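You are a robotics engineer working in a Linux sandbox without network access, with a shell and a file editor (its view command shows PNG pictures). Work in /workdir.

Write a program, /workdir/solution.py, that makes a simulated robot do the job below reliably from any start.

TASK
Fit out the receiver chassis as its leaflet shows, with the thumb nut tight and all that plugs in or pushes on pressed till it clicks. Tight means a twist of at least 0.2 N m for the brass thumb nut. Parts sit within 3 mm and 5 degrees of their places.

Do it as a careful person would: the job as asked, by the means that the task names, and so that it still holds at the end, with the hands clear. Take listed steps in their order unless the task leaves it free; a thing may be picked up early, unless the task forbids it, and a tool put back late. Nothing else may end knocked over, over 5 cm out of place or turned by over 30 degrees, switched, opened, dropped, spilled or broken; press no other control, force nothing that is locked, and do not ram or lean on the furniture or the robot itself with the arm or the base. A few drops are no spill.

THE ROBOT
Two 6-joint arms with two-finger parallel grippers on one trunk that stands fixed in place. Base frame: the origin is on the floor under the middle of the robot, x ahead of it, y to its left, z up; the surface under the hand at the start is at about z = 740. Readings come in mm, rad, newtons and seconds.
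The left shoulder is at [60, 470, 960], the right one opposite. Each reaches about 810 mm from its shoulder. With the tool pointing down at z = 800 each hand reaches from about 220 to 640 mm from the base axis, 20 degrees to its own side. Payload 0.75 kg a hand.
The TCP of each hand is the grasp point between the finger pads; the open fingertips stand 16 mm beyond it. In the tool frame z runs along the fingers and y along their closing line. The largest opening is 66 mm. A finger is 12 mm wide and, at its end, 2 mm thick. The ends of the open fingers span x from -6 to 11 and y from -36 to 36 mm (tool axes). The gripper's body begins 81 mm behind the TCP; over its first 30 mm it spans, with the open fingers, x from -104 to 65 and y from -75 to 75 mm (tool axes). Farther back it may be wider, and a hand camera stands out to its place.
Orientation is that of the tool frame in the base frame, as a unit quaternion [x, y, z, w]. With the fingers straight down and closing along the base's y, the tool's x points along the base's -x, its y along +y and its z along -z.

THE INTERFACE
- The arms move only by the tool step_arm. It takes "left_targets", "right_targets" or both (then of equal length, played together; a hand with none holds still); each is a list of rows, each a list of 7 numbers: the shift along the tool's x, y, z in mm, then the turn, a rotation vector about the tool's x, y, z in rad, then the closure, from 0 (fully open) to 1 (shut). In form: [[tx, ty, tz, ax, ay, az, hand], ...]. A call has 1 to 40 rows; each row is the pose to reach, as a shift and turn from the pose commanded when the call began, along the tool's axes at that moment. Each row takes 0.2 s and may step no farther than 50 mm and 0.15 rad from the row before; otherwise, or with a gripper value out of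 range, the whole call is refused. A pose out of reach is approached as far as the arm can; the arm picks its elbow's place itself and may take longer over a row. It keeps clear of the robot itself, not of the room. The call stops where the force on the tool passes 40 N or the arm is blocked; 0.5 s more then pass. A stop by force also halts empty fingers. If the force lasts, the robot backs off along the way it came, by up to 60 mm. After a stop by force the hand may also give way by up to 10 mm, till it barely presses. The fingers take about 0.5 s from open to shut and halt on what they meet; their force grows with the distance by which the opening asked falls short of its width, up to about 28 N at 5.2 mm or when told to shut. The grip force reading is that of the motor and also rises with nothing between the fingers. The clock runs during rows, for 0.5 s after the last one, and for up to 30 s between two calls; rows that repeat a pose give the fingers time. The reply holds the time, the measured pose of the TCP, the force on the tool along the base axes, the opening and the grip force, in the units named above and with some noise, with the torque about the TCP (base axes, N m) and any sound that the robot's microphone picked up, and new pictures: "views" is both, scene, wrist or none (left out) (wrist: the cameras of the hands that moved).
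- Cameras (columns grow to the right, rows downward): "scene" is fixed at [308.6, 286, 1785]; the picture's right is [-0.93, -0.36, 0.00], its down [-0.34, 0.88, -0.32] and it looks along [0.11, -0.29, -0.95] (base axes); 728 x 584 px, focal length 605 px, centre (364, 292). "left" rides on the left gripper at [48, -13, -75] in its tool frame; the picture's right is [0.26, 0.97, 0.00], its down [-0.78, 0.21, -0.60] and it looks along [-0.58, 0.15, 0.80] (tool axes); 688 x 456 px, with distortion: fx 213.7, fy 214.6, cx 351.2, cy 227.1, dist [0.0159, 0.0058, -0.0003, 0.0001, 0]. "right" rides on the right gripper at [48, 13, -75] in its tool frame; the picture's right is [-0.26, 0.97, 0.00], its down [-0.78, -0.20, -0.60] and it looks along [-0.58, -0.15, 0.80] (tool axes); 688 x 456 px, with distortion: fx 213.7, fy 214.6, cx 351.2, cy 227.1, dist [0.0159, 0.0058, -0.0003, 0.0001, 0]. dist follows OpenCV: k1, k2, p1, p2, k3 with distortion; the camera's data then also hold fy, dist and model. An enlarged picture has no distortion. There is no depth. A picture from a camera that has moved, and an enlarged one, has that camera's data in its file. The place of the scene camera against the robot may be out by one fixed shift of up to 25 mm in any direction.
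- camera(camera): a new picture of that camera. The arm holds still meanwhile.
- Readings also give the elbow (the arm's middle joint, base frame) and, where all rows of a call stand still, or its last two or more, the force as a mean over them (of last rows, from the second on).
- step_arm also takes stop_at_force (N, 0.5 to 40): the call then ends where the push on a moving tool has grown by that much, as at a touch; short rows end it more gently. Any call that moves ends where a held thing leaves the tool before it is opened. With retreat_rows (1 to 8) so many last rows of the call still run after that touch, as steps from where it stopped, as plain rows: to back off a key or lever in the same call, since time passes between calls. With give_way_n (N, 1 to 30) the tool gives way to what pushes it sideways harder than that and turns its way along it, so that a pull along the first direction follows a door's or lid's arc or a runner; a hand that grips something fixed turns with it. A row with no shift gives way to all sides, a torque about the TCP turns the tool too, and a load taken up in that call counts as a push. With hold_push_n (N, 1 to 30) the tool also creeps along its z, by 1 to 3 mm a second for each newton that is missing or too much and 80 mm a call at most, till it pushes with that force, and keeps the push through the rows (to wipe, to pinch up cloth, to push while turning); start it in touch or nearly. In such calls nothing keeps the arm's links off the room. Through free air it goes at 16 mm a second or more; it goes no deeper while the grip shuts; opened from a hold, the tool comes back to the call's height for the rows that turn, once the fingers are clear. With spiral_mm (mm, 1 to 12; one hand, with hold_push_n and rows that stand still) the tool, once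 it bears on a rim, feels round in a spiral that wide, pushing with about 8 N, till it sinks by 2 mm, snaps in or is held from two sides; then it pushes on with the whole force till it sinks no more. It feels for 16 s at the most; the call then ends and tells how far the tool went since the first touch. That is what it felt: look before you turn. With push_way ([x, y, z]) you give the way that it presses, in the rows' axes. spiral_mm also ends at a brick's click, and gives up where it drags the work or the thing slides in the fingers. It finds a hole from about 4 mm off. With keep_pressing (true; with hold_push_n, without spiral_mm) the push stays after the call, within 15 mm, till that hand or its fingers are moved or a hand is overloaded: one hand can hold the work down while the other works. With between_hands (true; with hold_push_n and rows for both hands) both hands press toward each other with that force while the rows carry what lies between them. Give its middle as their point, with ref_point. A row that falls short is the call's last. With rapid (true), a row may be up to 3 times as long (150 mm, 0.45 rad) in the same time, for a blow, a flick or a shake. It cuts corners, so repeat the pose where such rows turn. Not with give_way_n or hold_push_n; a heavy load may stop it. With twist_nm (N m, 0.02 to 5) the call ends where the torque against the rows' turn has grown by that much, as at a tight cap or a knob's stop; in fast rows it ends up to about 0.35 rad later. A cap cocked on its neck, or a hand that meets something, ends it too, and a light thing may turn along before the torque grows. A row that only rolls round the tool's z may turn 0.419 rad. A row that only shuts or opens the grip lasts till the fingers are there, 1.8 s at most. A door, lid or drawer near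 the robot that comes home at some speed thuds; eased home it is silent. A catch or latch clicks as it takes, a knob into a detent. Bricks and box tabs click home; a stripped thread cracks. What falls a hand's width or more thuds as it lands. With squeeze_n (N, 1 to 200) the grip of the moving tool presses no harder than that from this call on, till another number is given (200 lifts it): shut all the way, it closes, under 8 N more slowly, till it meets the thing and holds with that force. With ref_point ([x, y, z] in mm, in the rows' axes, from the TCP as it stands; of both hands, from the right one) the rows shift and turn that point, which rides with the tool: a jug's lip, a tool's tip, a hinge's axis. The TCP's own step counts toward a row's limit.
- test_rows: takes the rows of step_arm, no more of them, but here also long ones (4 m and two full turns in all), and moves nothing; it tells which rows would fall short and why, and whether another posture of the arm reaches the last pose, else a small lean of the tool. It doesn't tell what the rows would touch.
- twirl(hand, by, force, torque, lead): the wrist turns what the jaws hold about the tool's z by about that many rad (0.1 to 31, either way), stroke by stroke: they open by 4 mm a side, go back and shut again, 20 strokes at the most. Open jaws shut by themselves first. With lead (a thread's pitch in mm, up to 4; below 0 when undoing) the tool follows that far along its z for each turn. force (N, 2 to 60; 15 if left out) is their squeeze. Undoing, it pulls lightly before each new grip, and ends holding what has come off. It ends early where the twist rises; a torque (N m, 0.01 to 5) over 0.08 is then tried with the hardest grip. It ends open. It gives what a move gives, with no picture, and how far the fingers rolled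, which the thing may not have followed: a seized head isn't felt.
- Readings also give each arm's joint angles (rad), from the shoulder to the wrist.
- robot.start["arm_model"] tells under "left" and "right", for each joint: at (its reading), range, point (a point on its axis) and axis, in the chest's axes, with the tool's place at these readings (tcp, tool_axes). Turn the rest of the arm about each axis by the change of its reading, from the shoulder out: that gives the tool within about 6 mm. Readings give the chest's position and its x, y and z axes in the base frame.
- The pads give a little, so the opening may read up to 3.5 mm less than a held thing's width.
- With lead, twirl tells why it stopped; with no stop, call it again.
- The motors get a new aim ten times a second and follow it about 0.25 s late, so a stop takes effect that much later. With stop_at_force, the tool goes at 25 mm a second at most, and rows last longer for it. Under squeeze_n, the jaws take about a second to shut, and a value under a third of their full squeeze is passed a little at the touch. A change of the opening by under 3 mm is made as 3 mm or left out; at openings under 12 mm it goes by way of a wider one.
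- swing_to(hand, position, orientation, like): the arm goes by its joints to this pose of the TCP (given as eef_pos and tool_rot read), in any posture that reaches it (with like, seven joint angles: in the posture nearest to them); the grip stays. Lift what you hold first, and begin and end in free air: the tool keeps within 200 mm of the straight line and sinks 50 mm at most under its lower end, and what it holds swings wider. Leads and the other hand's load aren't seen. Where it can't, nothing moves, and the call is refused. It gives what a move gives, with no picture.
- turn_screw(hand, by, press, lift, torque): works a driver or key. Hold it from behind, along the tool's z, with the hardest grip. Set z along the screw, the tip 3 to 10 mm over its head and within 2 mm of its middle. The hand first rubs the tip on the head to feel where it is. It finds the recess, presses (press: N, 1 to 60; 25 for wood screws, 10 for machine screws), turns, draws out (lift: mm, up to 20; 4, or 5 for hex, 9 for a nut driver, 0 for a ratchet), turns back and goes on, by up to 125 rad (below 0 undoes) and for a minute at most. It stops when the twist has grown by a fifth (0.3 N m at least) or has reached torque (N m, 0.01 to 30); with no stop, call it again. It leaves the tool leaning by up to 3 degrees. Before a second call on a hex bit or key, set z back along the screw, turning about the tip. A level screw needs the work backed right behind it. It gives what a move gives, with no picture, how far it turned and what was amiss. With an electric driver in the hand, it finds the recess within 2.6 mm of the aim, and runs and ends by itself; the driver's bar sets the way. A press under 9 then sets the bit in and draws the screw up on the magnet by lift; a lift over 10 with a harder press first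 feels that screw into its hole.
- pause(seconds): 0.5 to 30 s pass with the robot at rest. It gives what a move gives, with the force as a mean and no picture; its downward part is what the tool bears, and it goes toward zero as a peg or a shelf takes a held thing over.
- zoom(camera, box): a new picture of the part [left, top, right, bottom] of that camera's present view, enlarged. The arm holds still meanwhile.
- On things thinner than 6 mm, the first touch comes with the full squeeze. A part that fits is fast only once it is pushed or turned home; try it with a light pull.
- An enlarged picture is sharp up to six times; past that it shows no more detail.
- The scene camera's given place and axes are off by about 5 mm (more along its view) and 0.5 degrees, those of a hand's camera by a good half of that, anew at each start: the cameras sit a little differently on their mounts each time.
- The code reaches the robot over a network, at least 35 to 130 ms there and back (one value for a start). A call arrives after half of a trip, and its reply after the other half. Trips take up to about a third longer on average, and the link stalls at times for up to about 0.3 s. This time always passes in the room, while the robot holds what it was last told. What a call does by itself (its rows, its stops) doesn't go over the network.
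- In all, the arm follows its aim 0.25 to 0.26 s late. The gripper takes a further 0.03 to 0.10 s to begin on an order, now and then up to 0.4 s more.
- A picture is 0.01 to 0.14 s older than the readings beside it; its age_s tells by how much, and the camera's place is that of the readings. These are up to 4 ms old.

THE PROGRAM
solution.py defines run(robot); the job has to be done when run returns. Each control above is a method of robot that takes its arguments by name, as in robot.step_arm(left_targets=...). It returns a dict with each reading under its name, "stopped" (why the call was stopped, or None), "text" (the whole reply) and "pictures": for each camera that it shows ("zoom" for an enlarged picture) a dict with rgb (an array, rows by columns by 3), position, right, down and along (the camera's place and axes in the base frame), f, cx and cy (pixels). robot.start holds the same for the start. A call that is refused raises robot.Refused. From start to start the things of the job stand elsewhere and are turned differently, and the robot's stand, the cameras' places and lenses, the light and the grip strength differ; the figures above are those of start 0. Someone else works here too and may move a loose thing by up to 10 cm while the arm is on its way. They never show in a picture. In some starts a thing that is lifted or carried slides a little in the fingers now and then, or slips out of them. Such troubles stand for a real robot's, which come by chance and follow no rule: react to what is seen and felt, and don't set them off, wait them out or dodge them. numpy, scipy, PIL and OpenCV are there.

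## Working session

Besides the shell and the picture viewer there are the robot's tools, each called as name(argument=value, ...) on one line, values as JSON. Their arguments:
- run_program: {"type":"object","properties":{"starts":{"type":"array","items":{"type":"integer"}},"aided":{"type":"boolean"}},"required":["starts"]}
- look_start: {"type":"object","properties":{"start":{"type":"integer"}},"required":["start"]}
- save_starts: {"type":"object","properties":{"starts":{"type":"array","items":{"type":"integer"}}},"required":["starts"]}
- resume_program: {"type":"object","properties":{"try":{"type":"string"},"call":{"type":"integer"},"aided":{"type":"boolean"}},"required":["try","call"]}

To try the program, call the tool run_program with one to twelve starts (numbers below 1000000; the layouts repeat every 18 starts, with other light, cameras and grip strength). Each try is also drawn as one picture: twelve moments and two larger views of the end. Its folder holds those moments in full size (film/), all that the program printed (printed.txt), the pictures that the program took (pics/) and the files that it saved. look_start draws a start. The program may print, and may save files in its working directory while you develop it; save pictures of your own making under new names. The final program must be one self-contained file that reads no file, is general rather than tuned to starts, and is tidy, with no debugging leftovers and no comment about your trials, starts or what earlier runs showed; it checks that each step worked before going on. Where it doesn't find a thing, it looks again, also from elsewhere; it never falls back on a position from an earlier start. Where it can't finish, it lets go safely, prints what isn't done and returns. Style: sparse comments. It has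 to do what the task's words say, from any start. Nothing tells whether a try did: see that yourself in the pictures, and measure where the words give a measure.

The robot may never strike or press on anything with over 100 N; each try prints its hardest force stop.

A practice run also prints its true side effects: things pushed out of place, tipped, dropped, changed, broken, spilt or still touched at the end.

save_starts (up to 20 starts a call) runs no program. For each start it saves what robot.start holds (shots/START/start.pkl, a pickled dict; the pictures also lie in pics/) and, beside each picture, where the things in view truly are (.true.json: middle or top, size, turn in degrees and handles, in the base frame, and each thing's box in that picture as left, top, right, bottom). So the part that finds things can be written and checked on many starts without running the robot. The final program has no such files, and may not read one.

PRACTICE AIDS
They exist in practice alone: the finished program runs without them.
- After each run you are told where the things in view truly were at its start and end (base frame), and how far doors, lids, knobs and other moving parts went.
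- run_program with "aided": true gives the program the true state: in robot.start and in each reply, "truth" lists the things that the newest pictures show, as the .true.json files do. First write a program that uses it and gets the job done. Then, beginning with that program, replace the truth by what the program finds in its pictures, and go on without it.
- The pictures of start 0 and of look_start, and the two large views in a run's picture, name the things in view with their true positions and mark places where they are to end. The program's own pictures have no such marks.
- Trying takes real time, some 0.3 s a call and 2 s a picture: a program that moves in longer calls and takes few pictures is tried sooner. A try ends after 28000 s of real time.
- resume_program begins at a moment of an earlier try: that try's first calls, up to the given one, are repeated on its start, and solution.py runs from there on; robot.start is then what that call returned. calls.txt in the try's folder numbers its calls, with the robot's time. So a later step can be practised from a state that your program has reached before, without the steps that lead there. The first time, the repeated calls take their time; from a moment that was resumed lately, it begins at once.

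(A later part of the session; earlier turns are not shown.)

View /workdir/pics/all0.png

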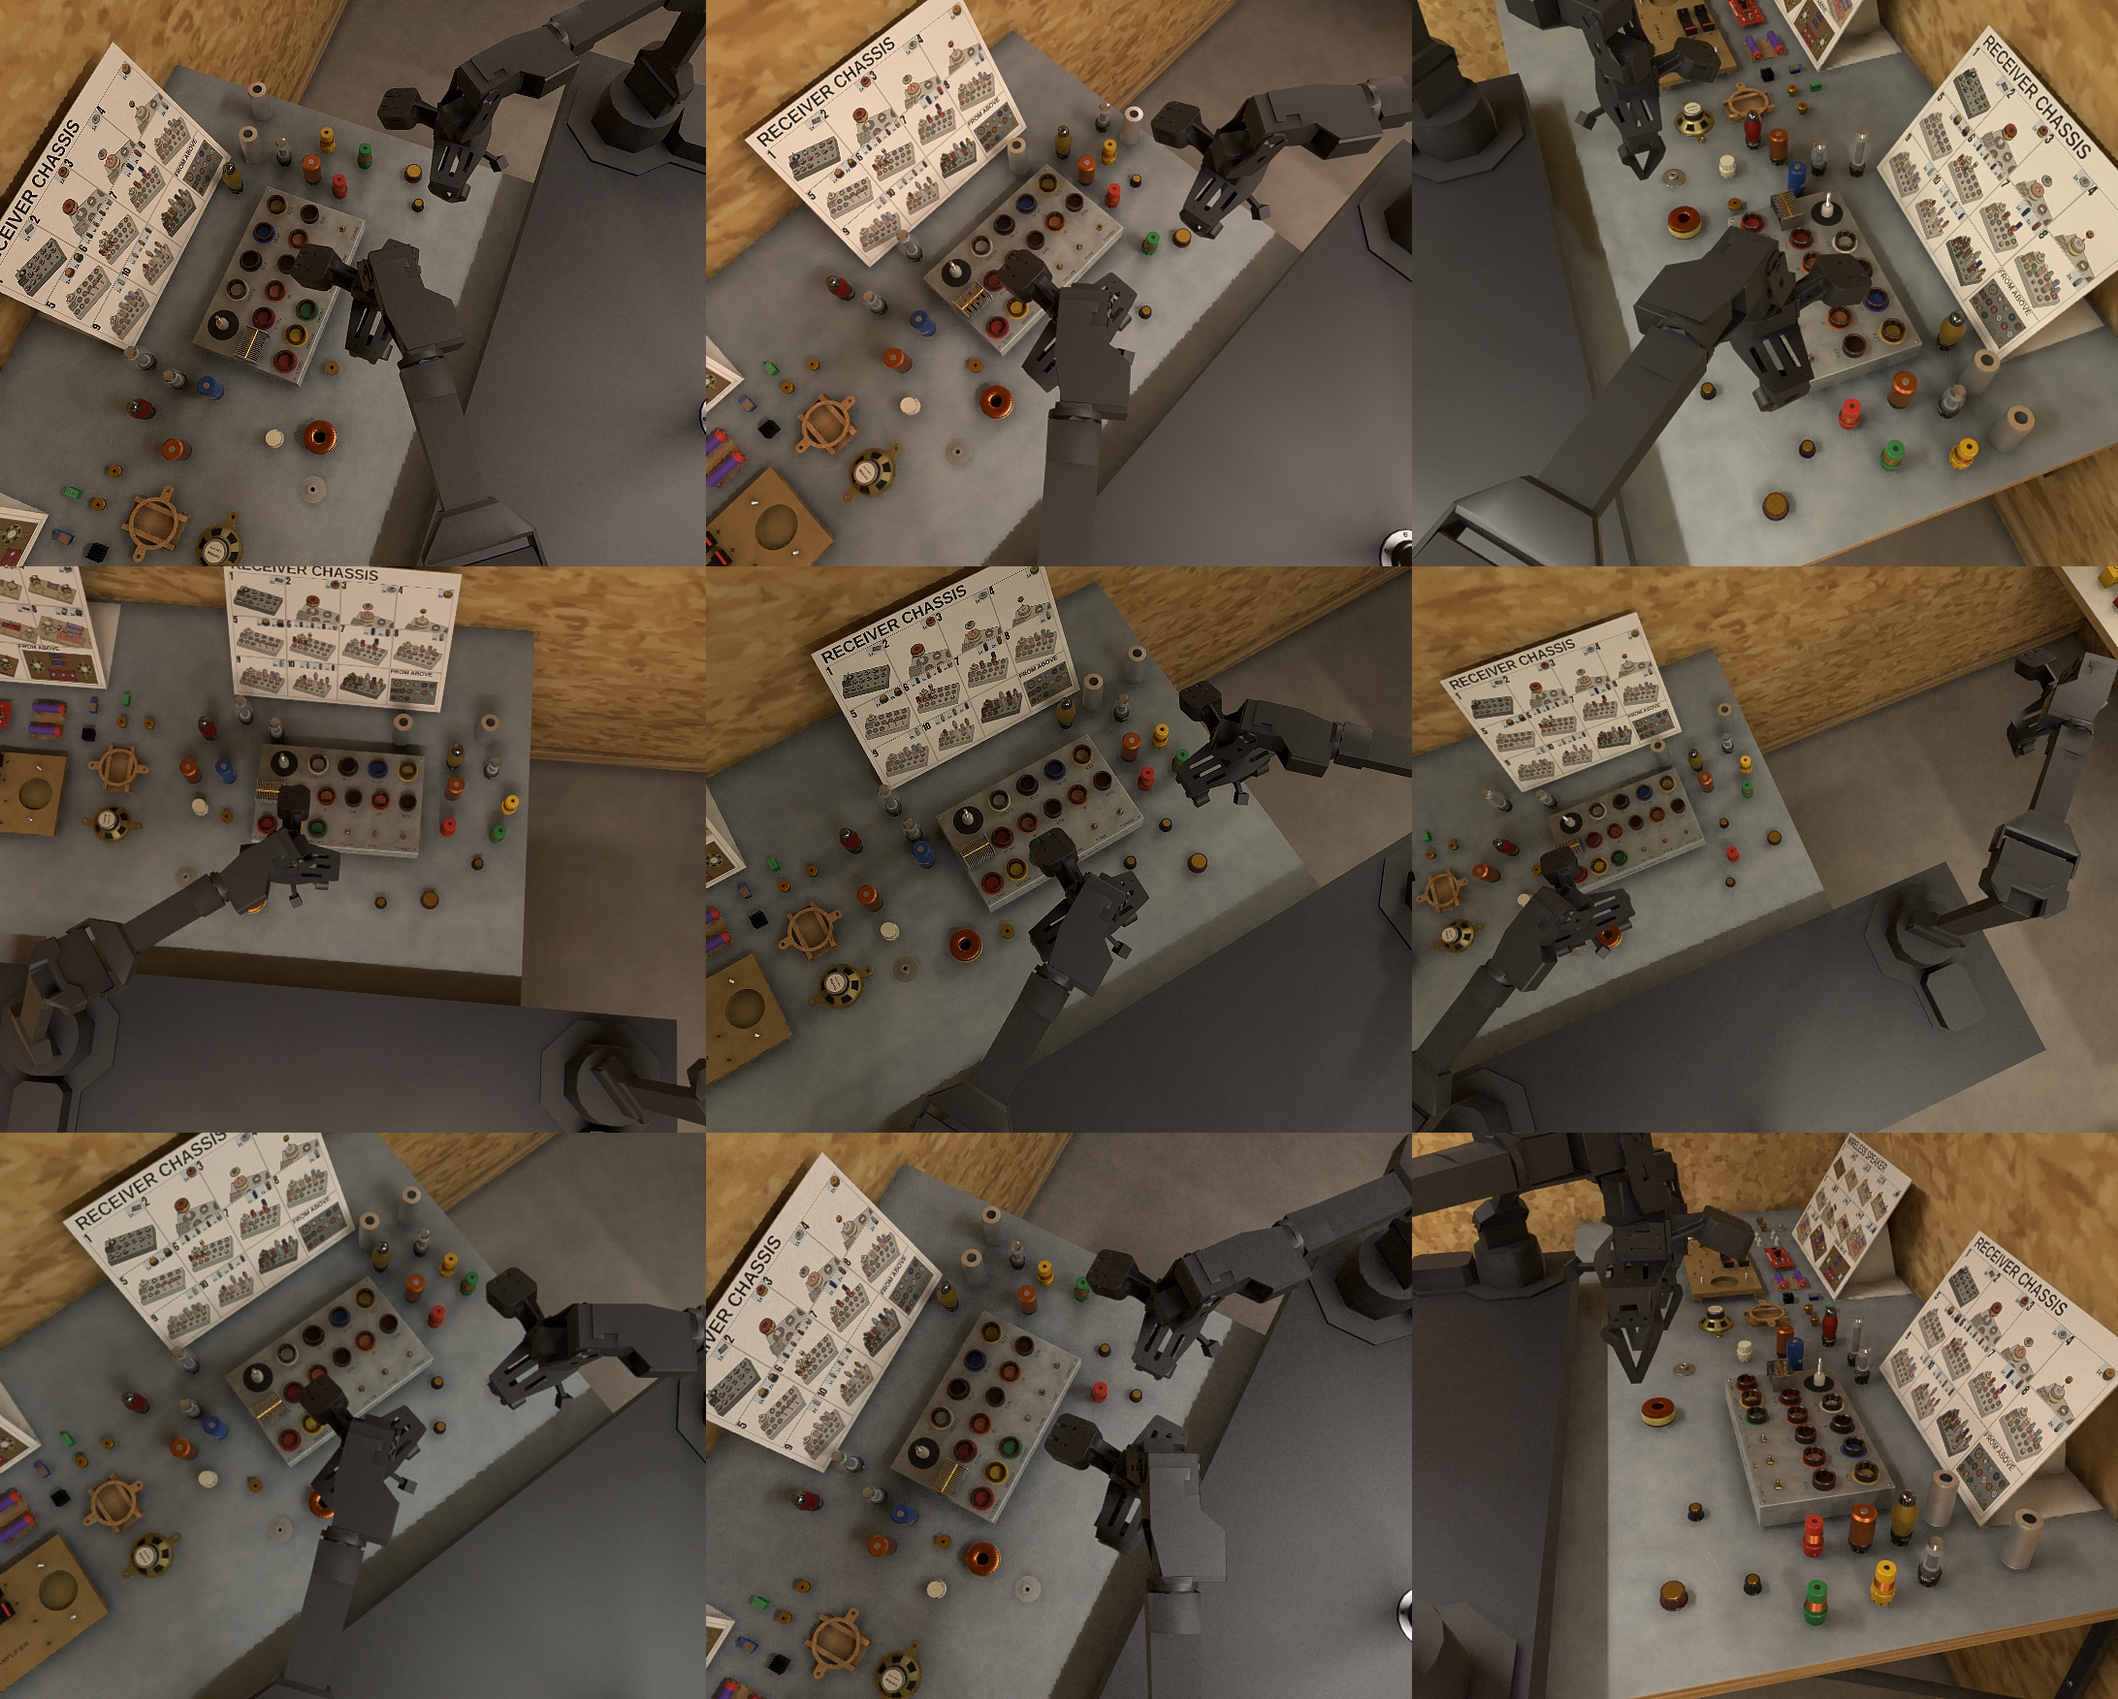

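View /workdir/pics/all1.png

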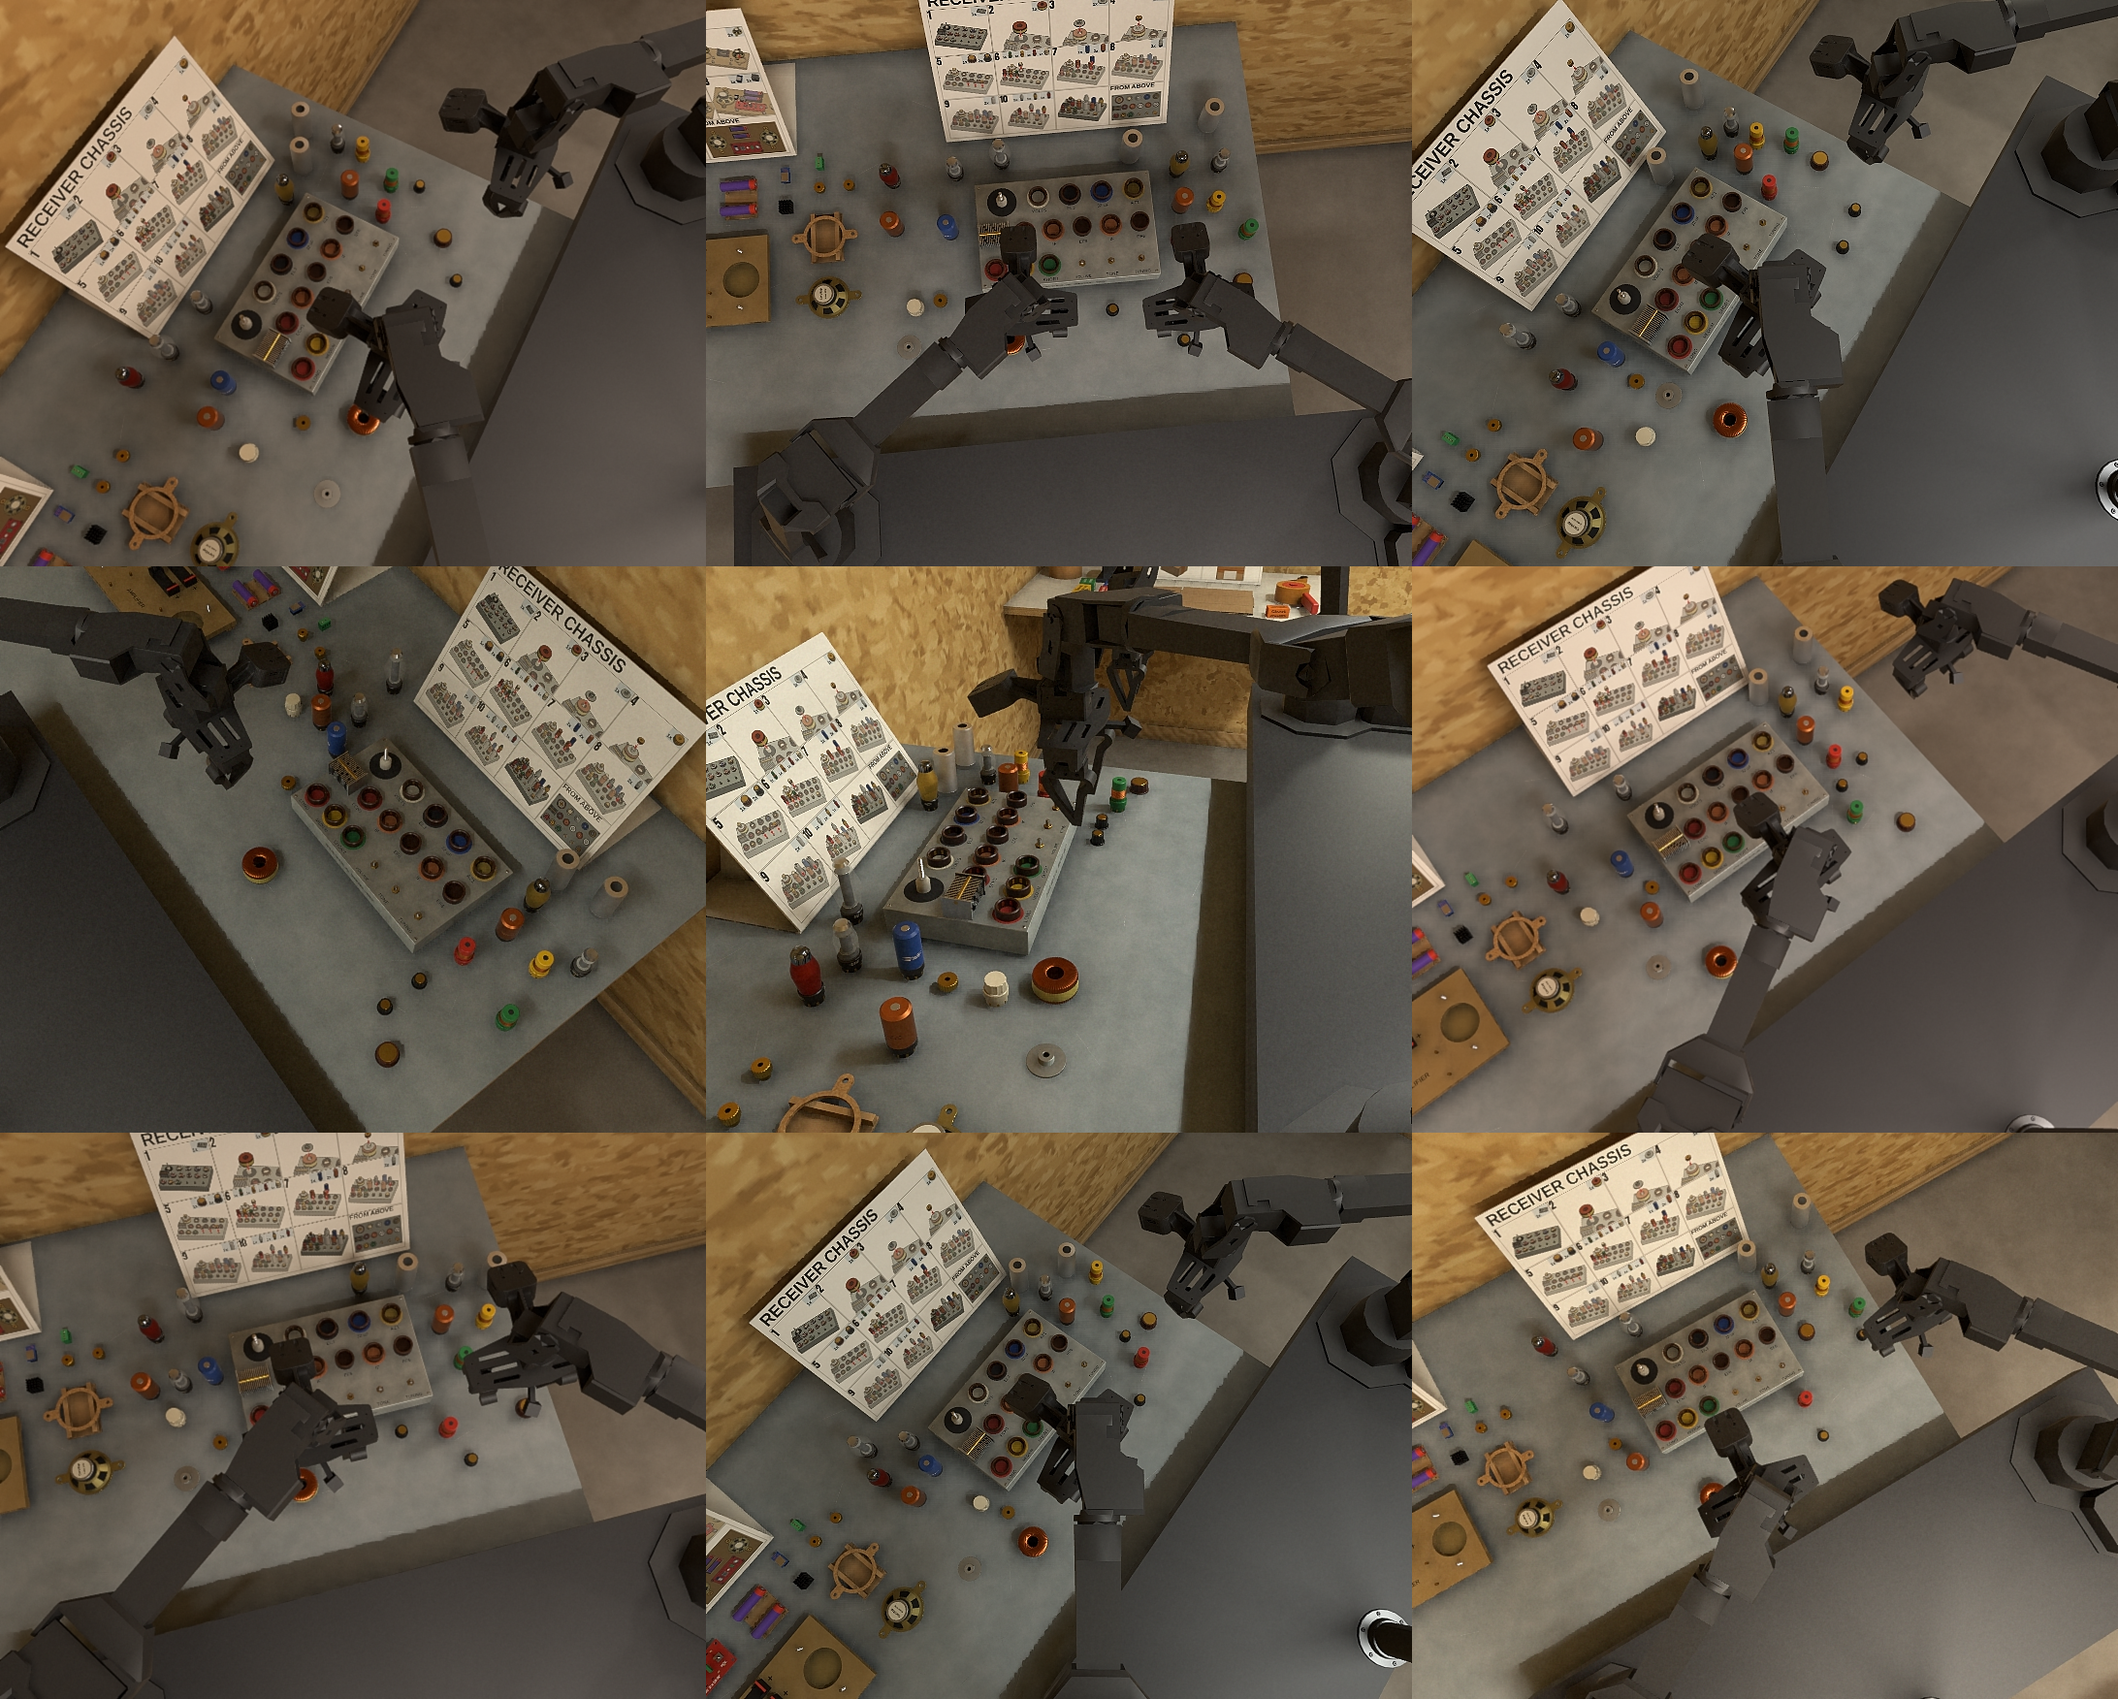

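```bash
cd /workdir; python3 -c "
import json,pickle,glob
for i in range(18):
    s=pickle.load(open(f'shots/{i}/start.pkl','rb'))
    T={}
    for f in glob.glob(f'shots/{i}/pics/*.true.json'):
        for t in json.load(open(f))['things']:
            T[(t['name'],tuple(t['centre']))]=t
    print(i,s['pictures']['scene']['position'],s['pictures']['scene']['along'],s['left_eef_pos'],s['right_eef_pos'],len(T))
    print('   ','; '.join(f\"{k[0]} {int(k[1][0])},{int(k[1][1])},{int(t['foot_top_z'][0])}\" for k,t in T.items()))
"
```

```text
0 [ 308.6  286.  1785. ] [ 0.1149 -0.2949 -0.9486] [341.8, 88.1, 1003.7] [320.1, -149.8, 1015.0] 16
    ring transformer 380,247,740; clamping plate 361,328,740; brass thumb nut 405,131,740; small black knob 395,-87,740; small black knob 368,-219,740; brown tuning knob 398,-280,740; cream voltage plug 450,277,740; red coil 518,-191,740; yellow coil 577,-276,740; green coil 496,-270,740; copper coil can 577,-201,740; copper coil can 587,350,740; big blue capacitor 577,241,740; short clear tube 642,248,740; short clear tube 644,-218,740; silver screening can 704,-206,740
1 [ 245.1  250.7 1704.2] [ 0.2161 -0.2321 -0.9484] [329.3, 129.5, 1005.4] [324.0, -140.6, 1028.9] 16
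    ring transformer 395,244,740; clamping plate 386,346,740; brass thumb nut 467,226,740; small black knob 314,-53,740; small black knob 502,-245,740; brown tuning knob 358,-212,740; cream voltage plug 496,349,740; red coil 506,-179,740; yellow coil 575,-244,740; green coil 391,-153,740; copper coil can 576,-179,740; copper coil can 562,310,740; big blue capacitor 578,238,740; short clear tube 671,271,740; short clear tube 635,-294,740; silver screening can 692,-111,740
2 [ 276.9 -474.3 1634.9] [ 0.183   0.5136 -0.8383] [324.9, 139.5, 1023.4] [369.9, -192.8, 989.4] 16
    ring transformer 379,222,740; clamping plate 390,339,740; brass thumb nut 473,234,740; small black knob 327,-84,740; small black knob 431,-214,740; brown tuning knob 363,-271,740; cream voltage plug 487,315,740; red coil 501,-194,740; yellow coil 622,-298,740; green coil 531,-268,740; copper coil can 581,-190,740; copper coil can 584,313,740; big blue capacitor 584,224,740; short clear tube 643,264,740; short clear tube 641,-227,740; silver screening can 695,-204,740
3 [ 134.5  -43.5 2241.6] [ 0.2143  0.0176 -0.9766] [344.6, 74.2, 1001.5] [294.9, -745.5, 1015.3] 16
    ring transformer 340,174,740; clamping plate 372,306,740; brass thumb nut 496,241,740; small black knob 353,-73,740; small black knob 444,-255,740; brown tuning knob 366,-167,740; cream voltage plug 509,293,740; red coil 506,-192,740; yellow coil 561,-308,740; green coil 501,-287,740; copper coil can 582,-198,740; copper coil can 574,315,740; big blue capacitor 579,246,740; short clear tube 676,160,740; short clear tube 631,-271,740; silver screening can 693,-89,740
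4 [  93.9  248.6 2096.5] [ 0.2703 -0.1632 -0.9488] [269.0, 107.2, 1073.6] [372.1, -188.9, 1022.4] 16
    ring transformer 414,248,740; clamping plate 434,356,740; brass thumb nut 400,173,740; small black knob 397,-80,740; small black knob 424,-175,740; brown tuning knob 334,-184,740; cream voltage plug 503,349,740; red coil 513,-186,740; yellow coil 572,-256,740; green coil 510,-260,740; copper coil can 578,-192,740; copper coil can 565,350,740; big blue capacitor 588,234,740; short clear tube 641,229,740; short clear tube 657,-224,740; silver screening can 710,-192,740
5 [ 105.2 -145.2 1894.3] [ 0.2314 -0.1    -0.9677] [280.4, 72.5, 1048.9] [296.1, -746.3, 1069.6] 16
    ring transformer 329,143,740; clamping plate 338,225,740; brass thumb nut 541,253,740; small black knob 476,-194,740; small black knob 336,-154,740; brown tuning knob 395,-292,740; cream voltage plug 478,292,740; red coil 391,-184,740; yellow coil 586,-298,740; green coil 526,-277,740; copper coil can 578,-192,740; copper coil can 567,351,740; big blue capacitor 454,237,740; short clear tube 689,174,740; short clear tube 654,-277,740; silver screening can 690,-119,740
6 [ 297.   156.5 1793.2] [ 0.1513 -0.1117 -0.9822] [342.1, 85.8, 998.4] [316.9, -155.6, 1024.4] 16
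    ring transformer 359,171,740; clamping plate 367,261,740; brass thumb nut 455,251,740; small black knob 342,-76,740; small black knob 410,-125,740; brown tuning knob 337,-212,740; cream voltage plug 513,310,740; red coil 507,-194,740; yellow coil 572,-274,740; green coil 521,-283,740; copper coil can 572,-191,740; copper coil can 576,311,740; big blue capacitor 573,245,740; short clear tube 631,262,740; short clear tube 636,-261,740; silver screening can 710,-192,740
7 [ 320.5  177.  1794.7] [ 0.1058 -0.1959 -0.9749] [279.0, 77.1, 1054.2] [327.4, -131.7, 1039.7] 16
    ring transformer 433,241,740; clamping plate 345,250,740; brass thumb nut 507,247,740; small black knob 420,-183,740; small black knob 332,-133,740; brown tuning knob 352,-224,740; cream voltage plug 477,318,740; red coil 391,-102,740; yellow coil 581,-256,740; green coil 507,-261,740; copper coil can 582,-192,740; copper coil can 586,299,740; big blue capacitor 578,238,740; short clear tube 643,234,740; short clear tube 643,-262,740; silver screening can 696,-200,740
8 [ 328.4 -835.6 1412.2] [ 0.1565  0.7859 -0.5982] [352.0, 8.9, 966.4] [312.4, -278.2, 1074.3] 16
    ring transformer 324,50,740; clamping plate 381,197,740; brass thumb nut 516,118,740; small black knob 361,-192,740; small black knob 417,-333,740; brown tuning knob 318,-330,740; cream voltage plug 502,211,740; red coil 508,-288,740; yellow coil 573,-379,740; green coil 484,-390,740; copper coil can 572,-294,740; copper coil can 580,198,740; big blue capacitor 585,137,740; short clear tube 703,93,740; short clear tube 641,-364,740; silver screening can 694,-269,740
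9 [ 310.   286.6 1769.4] [ 0.1599 -0.2912 -0.9432] [328.1, 131.7, 1026.6] [317.5, -155.2, 1062.5] 16
    ring transformer 352,176,740; clamping plate 348,310,740; brass thumb nut 438,230,740; small black knob 320,-126,740; small black knob 465,-269,740; brown tuning knob 377,-192,740; cream voltage plug 492,315,740; red coil 499,-177,740; yellow coil 596,-277,740; green coil 515,-243,740; copper coil can 578,-192,740; copper coil can 572,298,740; big blue capacitor 584,239,740; short clear tube 699,137,740; short clear tube 649,-272,740; silver screening can 689,-201,740
10 [ 163.6   64.7 2142.2] [ 0.2052 -0.019  -0.9785] [338.5, 102.2, 1020.2] [324.0, -140.1, 1001.8] 16
    ring transformer 358,142,740; clamping plate 361,324,740; brass thumb nut 439,262,740; small black knob 396,-48,740; small black knob 329,-170,740; brown tuning knob 424,-290,740; cream voltage plug 429,306,740; red coil 513,-181,740; yellow coil 575,-255,740; green coil 517,-307,740; copper coil can 578,-192,740; copper coil can 582,336,740; big blue capacitor 566,235,740; short clear tube 680,218,740; short clear tube 651,-273,740; silver screening can 690,-110,740
11 [ 246.5  256.5 1790.3] [ 0.1622 -0.2708 -0.9489] [335.5, 111.5, 1034.5] [354.4, -221.4, 1014.7] 16
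    ring transformer 348,211,740; clamping plate 459,229,740; brass thumb nut 516,238,740; small black knob 338,-154,740; small black knob 354,-229,740; brown tuning knob 460,-284,740; cream voltage plug 451,304,740; red coil 508,-177,740; yellow coil 583,-257,740; green coil 522,-282,740; copper coil can 575,-198,740; copper coil can 521,354,740; big blue capacitor 569,224,740; short clear tube 685,193,740; short clear tube 638,-254,740; silver screening can 696,-104,740
12 [ 138.4 -393.8 1886. ] [ 0.2739  0.3583 -0.8925] [325.3, 139.2, 1059.8] [299.3, -742.9, 1053.4] 16
    ring transformer 342,122,740; clamping plate 400,338,740; brass thumb nut 467,224,740; small black knob 361,-175,740; small black knob 426,-175,740; brown tuning knob 321,-232,740; cream voltage plug 563,346,740; red coil 503,-185,740; yellow coil 580,-269,740; green coil 487,-297,740; copper coil can 579,-196,740; copper coil can 586,291,740; big blue capacitor 571,226,740; short clear tube 642,257,740; short clear tube 630,-305,740; silver screening can 704,-178,740
13 [ 270.6  771.7 1354.8] [ 0.1916 -0.7928 -0.5786] [390.4, 147.4, 968.1] [380.9, -169.9, 968.8] 16
    ring transformer 400,225,740; clamping plate 385,331,740; brass thumb nut 527,254,740; small black knob 406,-95,740; small black knob 408,-143,740; brown tuning knob 362,-275,740; cream voltage plug 464,259,740; red coil 516,-194,740; yellow coil 578,-257,740; green coil 390,-201,740; copper coil can 579,-180,740; copper coil can 543,352,740; big blue capacitor 579,242,740; short clear tube 660,248,740; short clear tube 636,-239,740; silver screening can 697,-188,740
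14 [  67.2  303.2 2118.5] [ 0.2682 -0.2028 -0.9418] [272.0, 99.1, 1080.4] [435.5, -306.5, 1031.0] 16
    ring transformer 324,203,740; clamping plate 386,295,740; brass thumb nut 510,221,740; small black knob 458,-181,740; small black knob 478,-247,740; brown tuning knob 327,-229,740; cream voltage plug 531,341,740; red coil 507,-199,740; yellow coil 590,-296,740; green coil 395,-158,740; copper coil can 580,-186,740; copper coil can 459,252,740; big blue capacitor 568,241,740; short clear tube 696,156,740; short clear tube 647,-282,740; silver screening can 708,-172,740
15 [ 195.    68.5 1770.6] [ 0.2387 -0.0603 -0.9692] [344.6, 78.0, 1009.6] [371.1, -190.3, 1023.4] 16
    ring transformer 354,117,740; clamping plate 415,306,740; brass thumb nut 461,237,740; small black knob 406,-73,740; small black knob 329,-177,740; brown tuning knob 394,-298,740; cream voltage plug 521,302,740; red coil 389,-150,740; yellow coil 570,-271,740; green coil 503,-210,740; copper coil can 578,-192,740; copper coil can 581,339,740; big blue capacitor 580,224,740; short clear tube 579,280,740; short clear tube 655,-239,740; silver screening can 682,-153,740
16 [ 284.5  221.5 1742.3] [ 0.1658 -0.2199 -0.9613] [339.7, 97.7, 1036.1] [361.8, -208.2, 1049.0] 16
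    ring transformer 349,227,740; clamping plate 414,337,740; brass thumb nut 420,213,740; small black knob 349,-125,740; small black knob 454,-222,740; brown tuning knob 434,-281,740; cream voltage plug 471,231,740; red coil 396,-193,740; yellow coil 585,-295,740; green coil 519,-245,740; copper coil can 576,-180,740; copper coil can 575,297,740; big blue capacitor 587,235,740; short clear tube 655,223,740; short clear tube 647,-198,740; silver screening can 707,-184,740
17 [ 297.8   57.6 1839.7] [ 0.1074 -0.064  -0.9922] [281.9, 63.4, 1062.7] [391.8, -259.8, 1005.8] 16
    ring transformer 323,139,740; clamping plate 405,333,740; brass thumb nut 512,258,740; small black knob 318,-110,740; small black knob 457,-287,740; brown tuning knob 520,-191,740; cream voltage plug 484,322,740; red coil 399,-113,740; yellow coil 582,-262,740; green coil 507,-300,740; copper coil can 581,-177,740; copper coil can 453,231,740; big blue capacitor 572,245,740; short clear tube 663,253,740; short clear tube 638,-262,740; silver screening can 708,-158,740
```

```bash
cd /workdir; cat > solution.py <<'E'
import numpy as np, cv2
from PIL import Image
def run(robot):
    # leaflet corners in start 2's scene picture: TL, TR, BR, BL
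    q=np.float32([[594,26],[790,190],[608,365],[479,173]])
    H=cv2.getPerspectiveTransform(np.float32([[0,0],[2400,0],[2400,1800],[0,1800]]),q)
    s=robot.start['pictures']['scene']
    acc=np.zeros((1800,2400,3),np.float32);w=np.zeros((1800,2400),np.float32)
    for x in range(470,728,70):
      for y in range(20,370,60):
        x0=min(x,728-110)
        z=robot.zoom(camera='scene',box=[x0,y,x0+110,y+88])['pictures']['zoom']
        k=z['f']/s['f']
        A=np.array([[k,0,z['cx']-k*s['cx']],[0,k,z['cy']-k*s['cy']],[0,0,1]])
        M=A@H
        acc+=cv2.warpPerspective(z['rgb'].astype(np.float32),M,(2400,1800),flags=cv2.WARP_INVERSE_MAP|cv2.INTER_LINEAR)
        w+=cv2.warpPerspective(np.ones(z['rgb'].shape[:2],np.float32),M,(2400,1800),flags=cv2.WARP_INVERSE_MAP|cv2.INTER_LINEAR)
    Image.fromarray(np.clip(acc/np.maximum(w,1e-3)[...,None]*1.3,0,255).astype(np.uint8)).save('leaf.png')
E
```

```text
(no output)
```

run_program(starts=[2], aided=true)

```text
start 2: the program ran to its end; ended at 4 s after 24 calls; force stops 0; side effects: none; picture: runs/003_start2/film.png
truly, at the start (base frame, mm): ring transformer middle [379.0, 222.0, 754.0], turned -90.0 degrees; clamping plate middle [390.0, 339.0, 746.0], turned -98.0 degrees; brass thumb nut middle [473.0, 234.0, 747.0], turned -116.0 degrees; small black knob middle [327.0, -84.0, 749.0], turned -126.0 degrees; small black knob middle [431.0, -214.0, 749.0], turned -107.0 degrees; brown tuning knob middle [363.0, -271.0, 749.0], turned -125.0 degrees; cream voltage plug middle [487.0, 315.0, 758.0], turned -108.0 degrees; red coil middle [501.0, -194.0, 769.0], turned -60.0 degrees; yellow coil middle [622.0, -298.0, 769.0], turned -39.0 degrees; green coil middle [531.0, -268.0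, 769.0], turned 24.0 degrees; copper coil can middle [581.0, -190.0, 775.0], turned 62.0 degrees; copper coil can middle [584.0, 313.0, 775.0], turned 87.0 degrees; big blue capacitor middle [584.0, 224.0, 778.0], turned 133.0 degrees; short clear tube middle [643.0, 264.0, 778.0], turned 173.0 degrees; short clear tube middle [641.0, -227.0, 778.0], turned 175.0 degrees; silver screening can middle [695.0, -204.0, 781.0], turned -92.0 degrees
truly, at the end (base frame, mm): ring transformer middle [379.0, 222.0, 754.0], turned -90.0 degrees; clamping plate middle [390.0, 339.0, 746.0], turned -98.0 degrees; brass thumb nut middle [473.0, 234.0, 747.0], turned -116.0 degrees; small black knob middle [327.0, -84.0, 749.0], turned -126.0 degrees; small black knob middle [431.0, -214.0, 749.0], turned -107.0 degrees; brown tuning knob middle [363.0, -271.0, 749.0], turned -125.0 degrees; cream voltage plug middle [487.0, 315.0, 758.0], turned -108.0 degrees; red coil middle [501.0, -194.0, 769.0], turned -60.0 degrees; yellow coil middle [622.0, -298.0, 769.0], turned -39.0 degrees; green coil middle [531.0, -268.0, 769.0], turned 24.0 degrees; copper coil can middle [581.0, -190.0, 775.0], turned 62.0 degrees; copper coil can middle [584.0, 313.0, 775.0], turned 87.0 degrees; big blue capacitor middle [584.0, 224.0, 778.0], turned 133.0 degrees; short clear tube middle [643.0, 264.0, 778.0], turned 173.0 degrees; short clear tube middle [641.0, -227.0, 778.0], turned 175.0 degrees; silver screening can middle [695.0, -204.0, 781.0], turned -92.0 degrees
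```

```bash
cd /workdir; ls runs/003_start2; python3 -c "
from PIL import Image
im=Image.open('runs/003_start2/leaf.png'); im.resize((2000,1500)).save('pics/leaf.png')"
```

```text
calls.txt
film
film.png
leaf.png
pics
printed.txt
solution.py
```

View /workdir/pics/leaf.png

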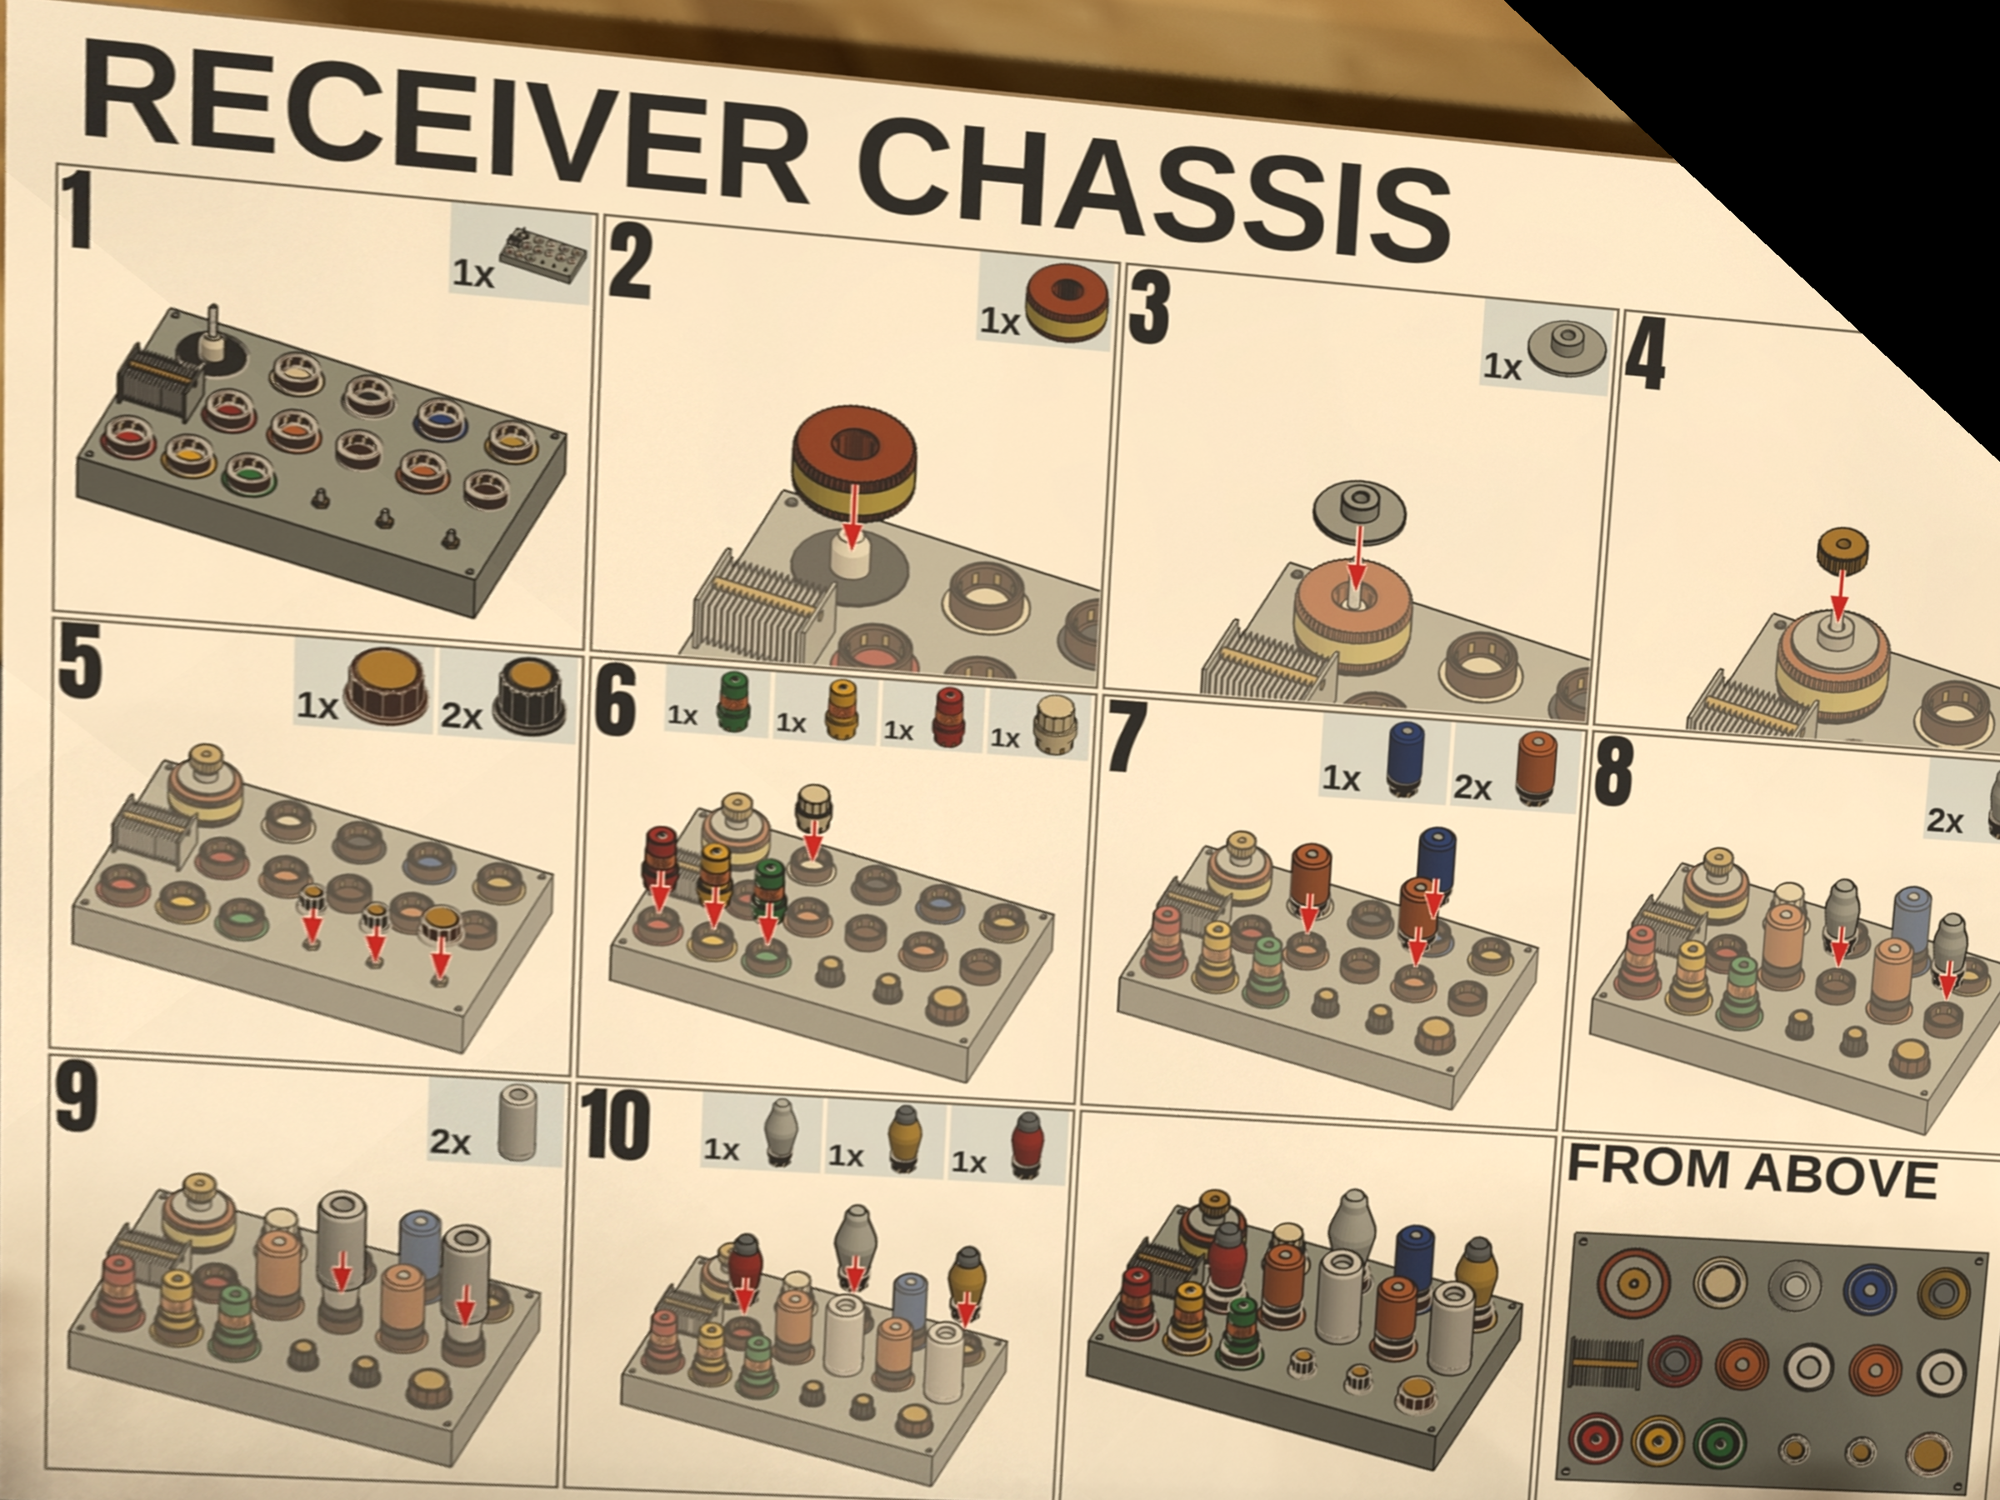

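```bash
mkdir -p /workdir/dev; cd /workdir
cat > dev/base.py <<'E'
import numpy as np, cv2, pickle, time
from scipy.spatial.transform import Rotation as Rot
def aim(az, tilt):
    a, t = np.radians([az, tilt])
    z = np.array([np.sin(t)*np.cos(a), np.sin(t)*np.sin(a), -np.cos(t)])
    y = np.array([-np.sin(a), np.cos(a), 0])
    return np.column_stack([np.cross(y, z), y, z])
LOG=[]
class Arm:
    def __init__(s, robot, side):
        s.robot, s.side = robot, side
        s.take(robot.start); s.cp, s.cR = s.p.copy(), s.R.copy(); s.g=0
    def take(s, r):
        s.r=r; s.p=np.array(r[s.side+'_eef_pos']); s.R=Rot.from_quat(r[s.side+'_tool_rot']).as_matrix()
    def go(s, p, R, g=None, step=30, rstep=.1, hold=0, **kw):
        if g is not None: s.g=g
        d=s.cR.T@(np.array(p,float)-s.cp); w=Rot.from_matrix(s.cR.T@R).as_rotvec()
        n=int(max(1,np.ceil(np.linalg.norm(d)/step),np.ceil(np.linalg.norm(w)/rstep)))
        rows=[[*map(float,d*k/n),*map(float,w*k/n),s.g] for k in range(1,n+1)]
        rows+=[rows[-1]]*hold
        t=time.time()
        r=s.robot.step_arm(**{s.side+'_targets':rows},**kw)
        s.cp,s.cR=np.array(p,float),R; s.take(r)
        LOG.append(dict(side=s.side,cp=s.cp,cR=s.cR,r=r,wall=time.time()-t))
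        return r
    def err(s):
        return np.round(s.p-s.cp,1), np.round(np.degrees(Rot.from_matrix(s.R@s.cR.T).as_rotvec()),1)
def dump():
    pickle.dump(LOG,open('log.pkl','wb'))
E
cat > dev/e1.py <<'E'
def run(robot):
    import os
    print(os.getcwd(), os.path.exists('/workdir/dev'), os.cpu_count())
    L,Rt=Arm(robot,'left'),Arm(robot,'right')
    t0=time.time()
    L.go([250,600,1050],aim(30,0)); print(L.r['text'])
    Rt.go([250,-600,1050],aim(-30,0),views='scene')
    print(L.err(),Rt.err(),time.time()-t0)
    s=Rt.r['pictures']['scene']
    def px(p):
        d=np.array(p)-s['position']; return s['cx']+s['f']*(d@s['right'])/(d@s['along']), s['cy']+s['f']*(d@s['down'])/(d@s['along'])
    for x in (490,600):
        for y in (-90,10,110):
            u,v=px([x,y,780]); r=robot.zoom(camera='scene',box=[u-60,v-48,u+60,v+48]); LOG.append(dict(r=r,side=None))
    print(time.time()-t0)
    for p,az,t in (([450,150,950],-40,0),([500,100,900],-40,20),([560,60,900],-40,30),([600,20,880],-40,45),([560,60,900],-10,35),([560,60,900],-70,35),([480,60,880],-45,10)):
        L.go(p,aim(az,t),views='both'); print(L.err(),L.r['left_ft_force'],L.r['left_moment'],L.r['left_joint angles'],round(time.time()-t0,1),L.r['t'])
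    for k in range(6):
        L.go(L.cp+[1,0,0],L.cR); print(L.err(),L.r['left_ft_force'])
    for k in range(8):
        L.go(L.cp+[-2,0,0],L.cR); print(L.err(),L.r['left_ft_force'])
    for k in range(8):
        L.go(L.cp+[0,0,2],L.cR); print(L.err(),L.r['left_ft_force'])
    for k in range(8):
        L.go(L.cp+[0,2,0],L.cR); print(L.err(),L.r['left_ft_force'])
    print(robot.test_rows(left_targets=[[-200,0,0,0,0,0,0]])['text'])
    print(time.time()-t0)
    dump()
E
cat dev/base.py dev/e1.py > solution.py
```

```text
(no output)
```

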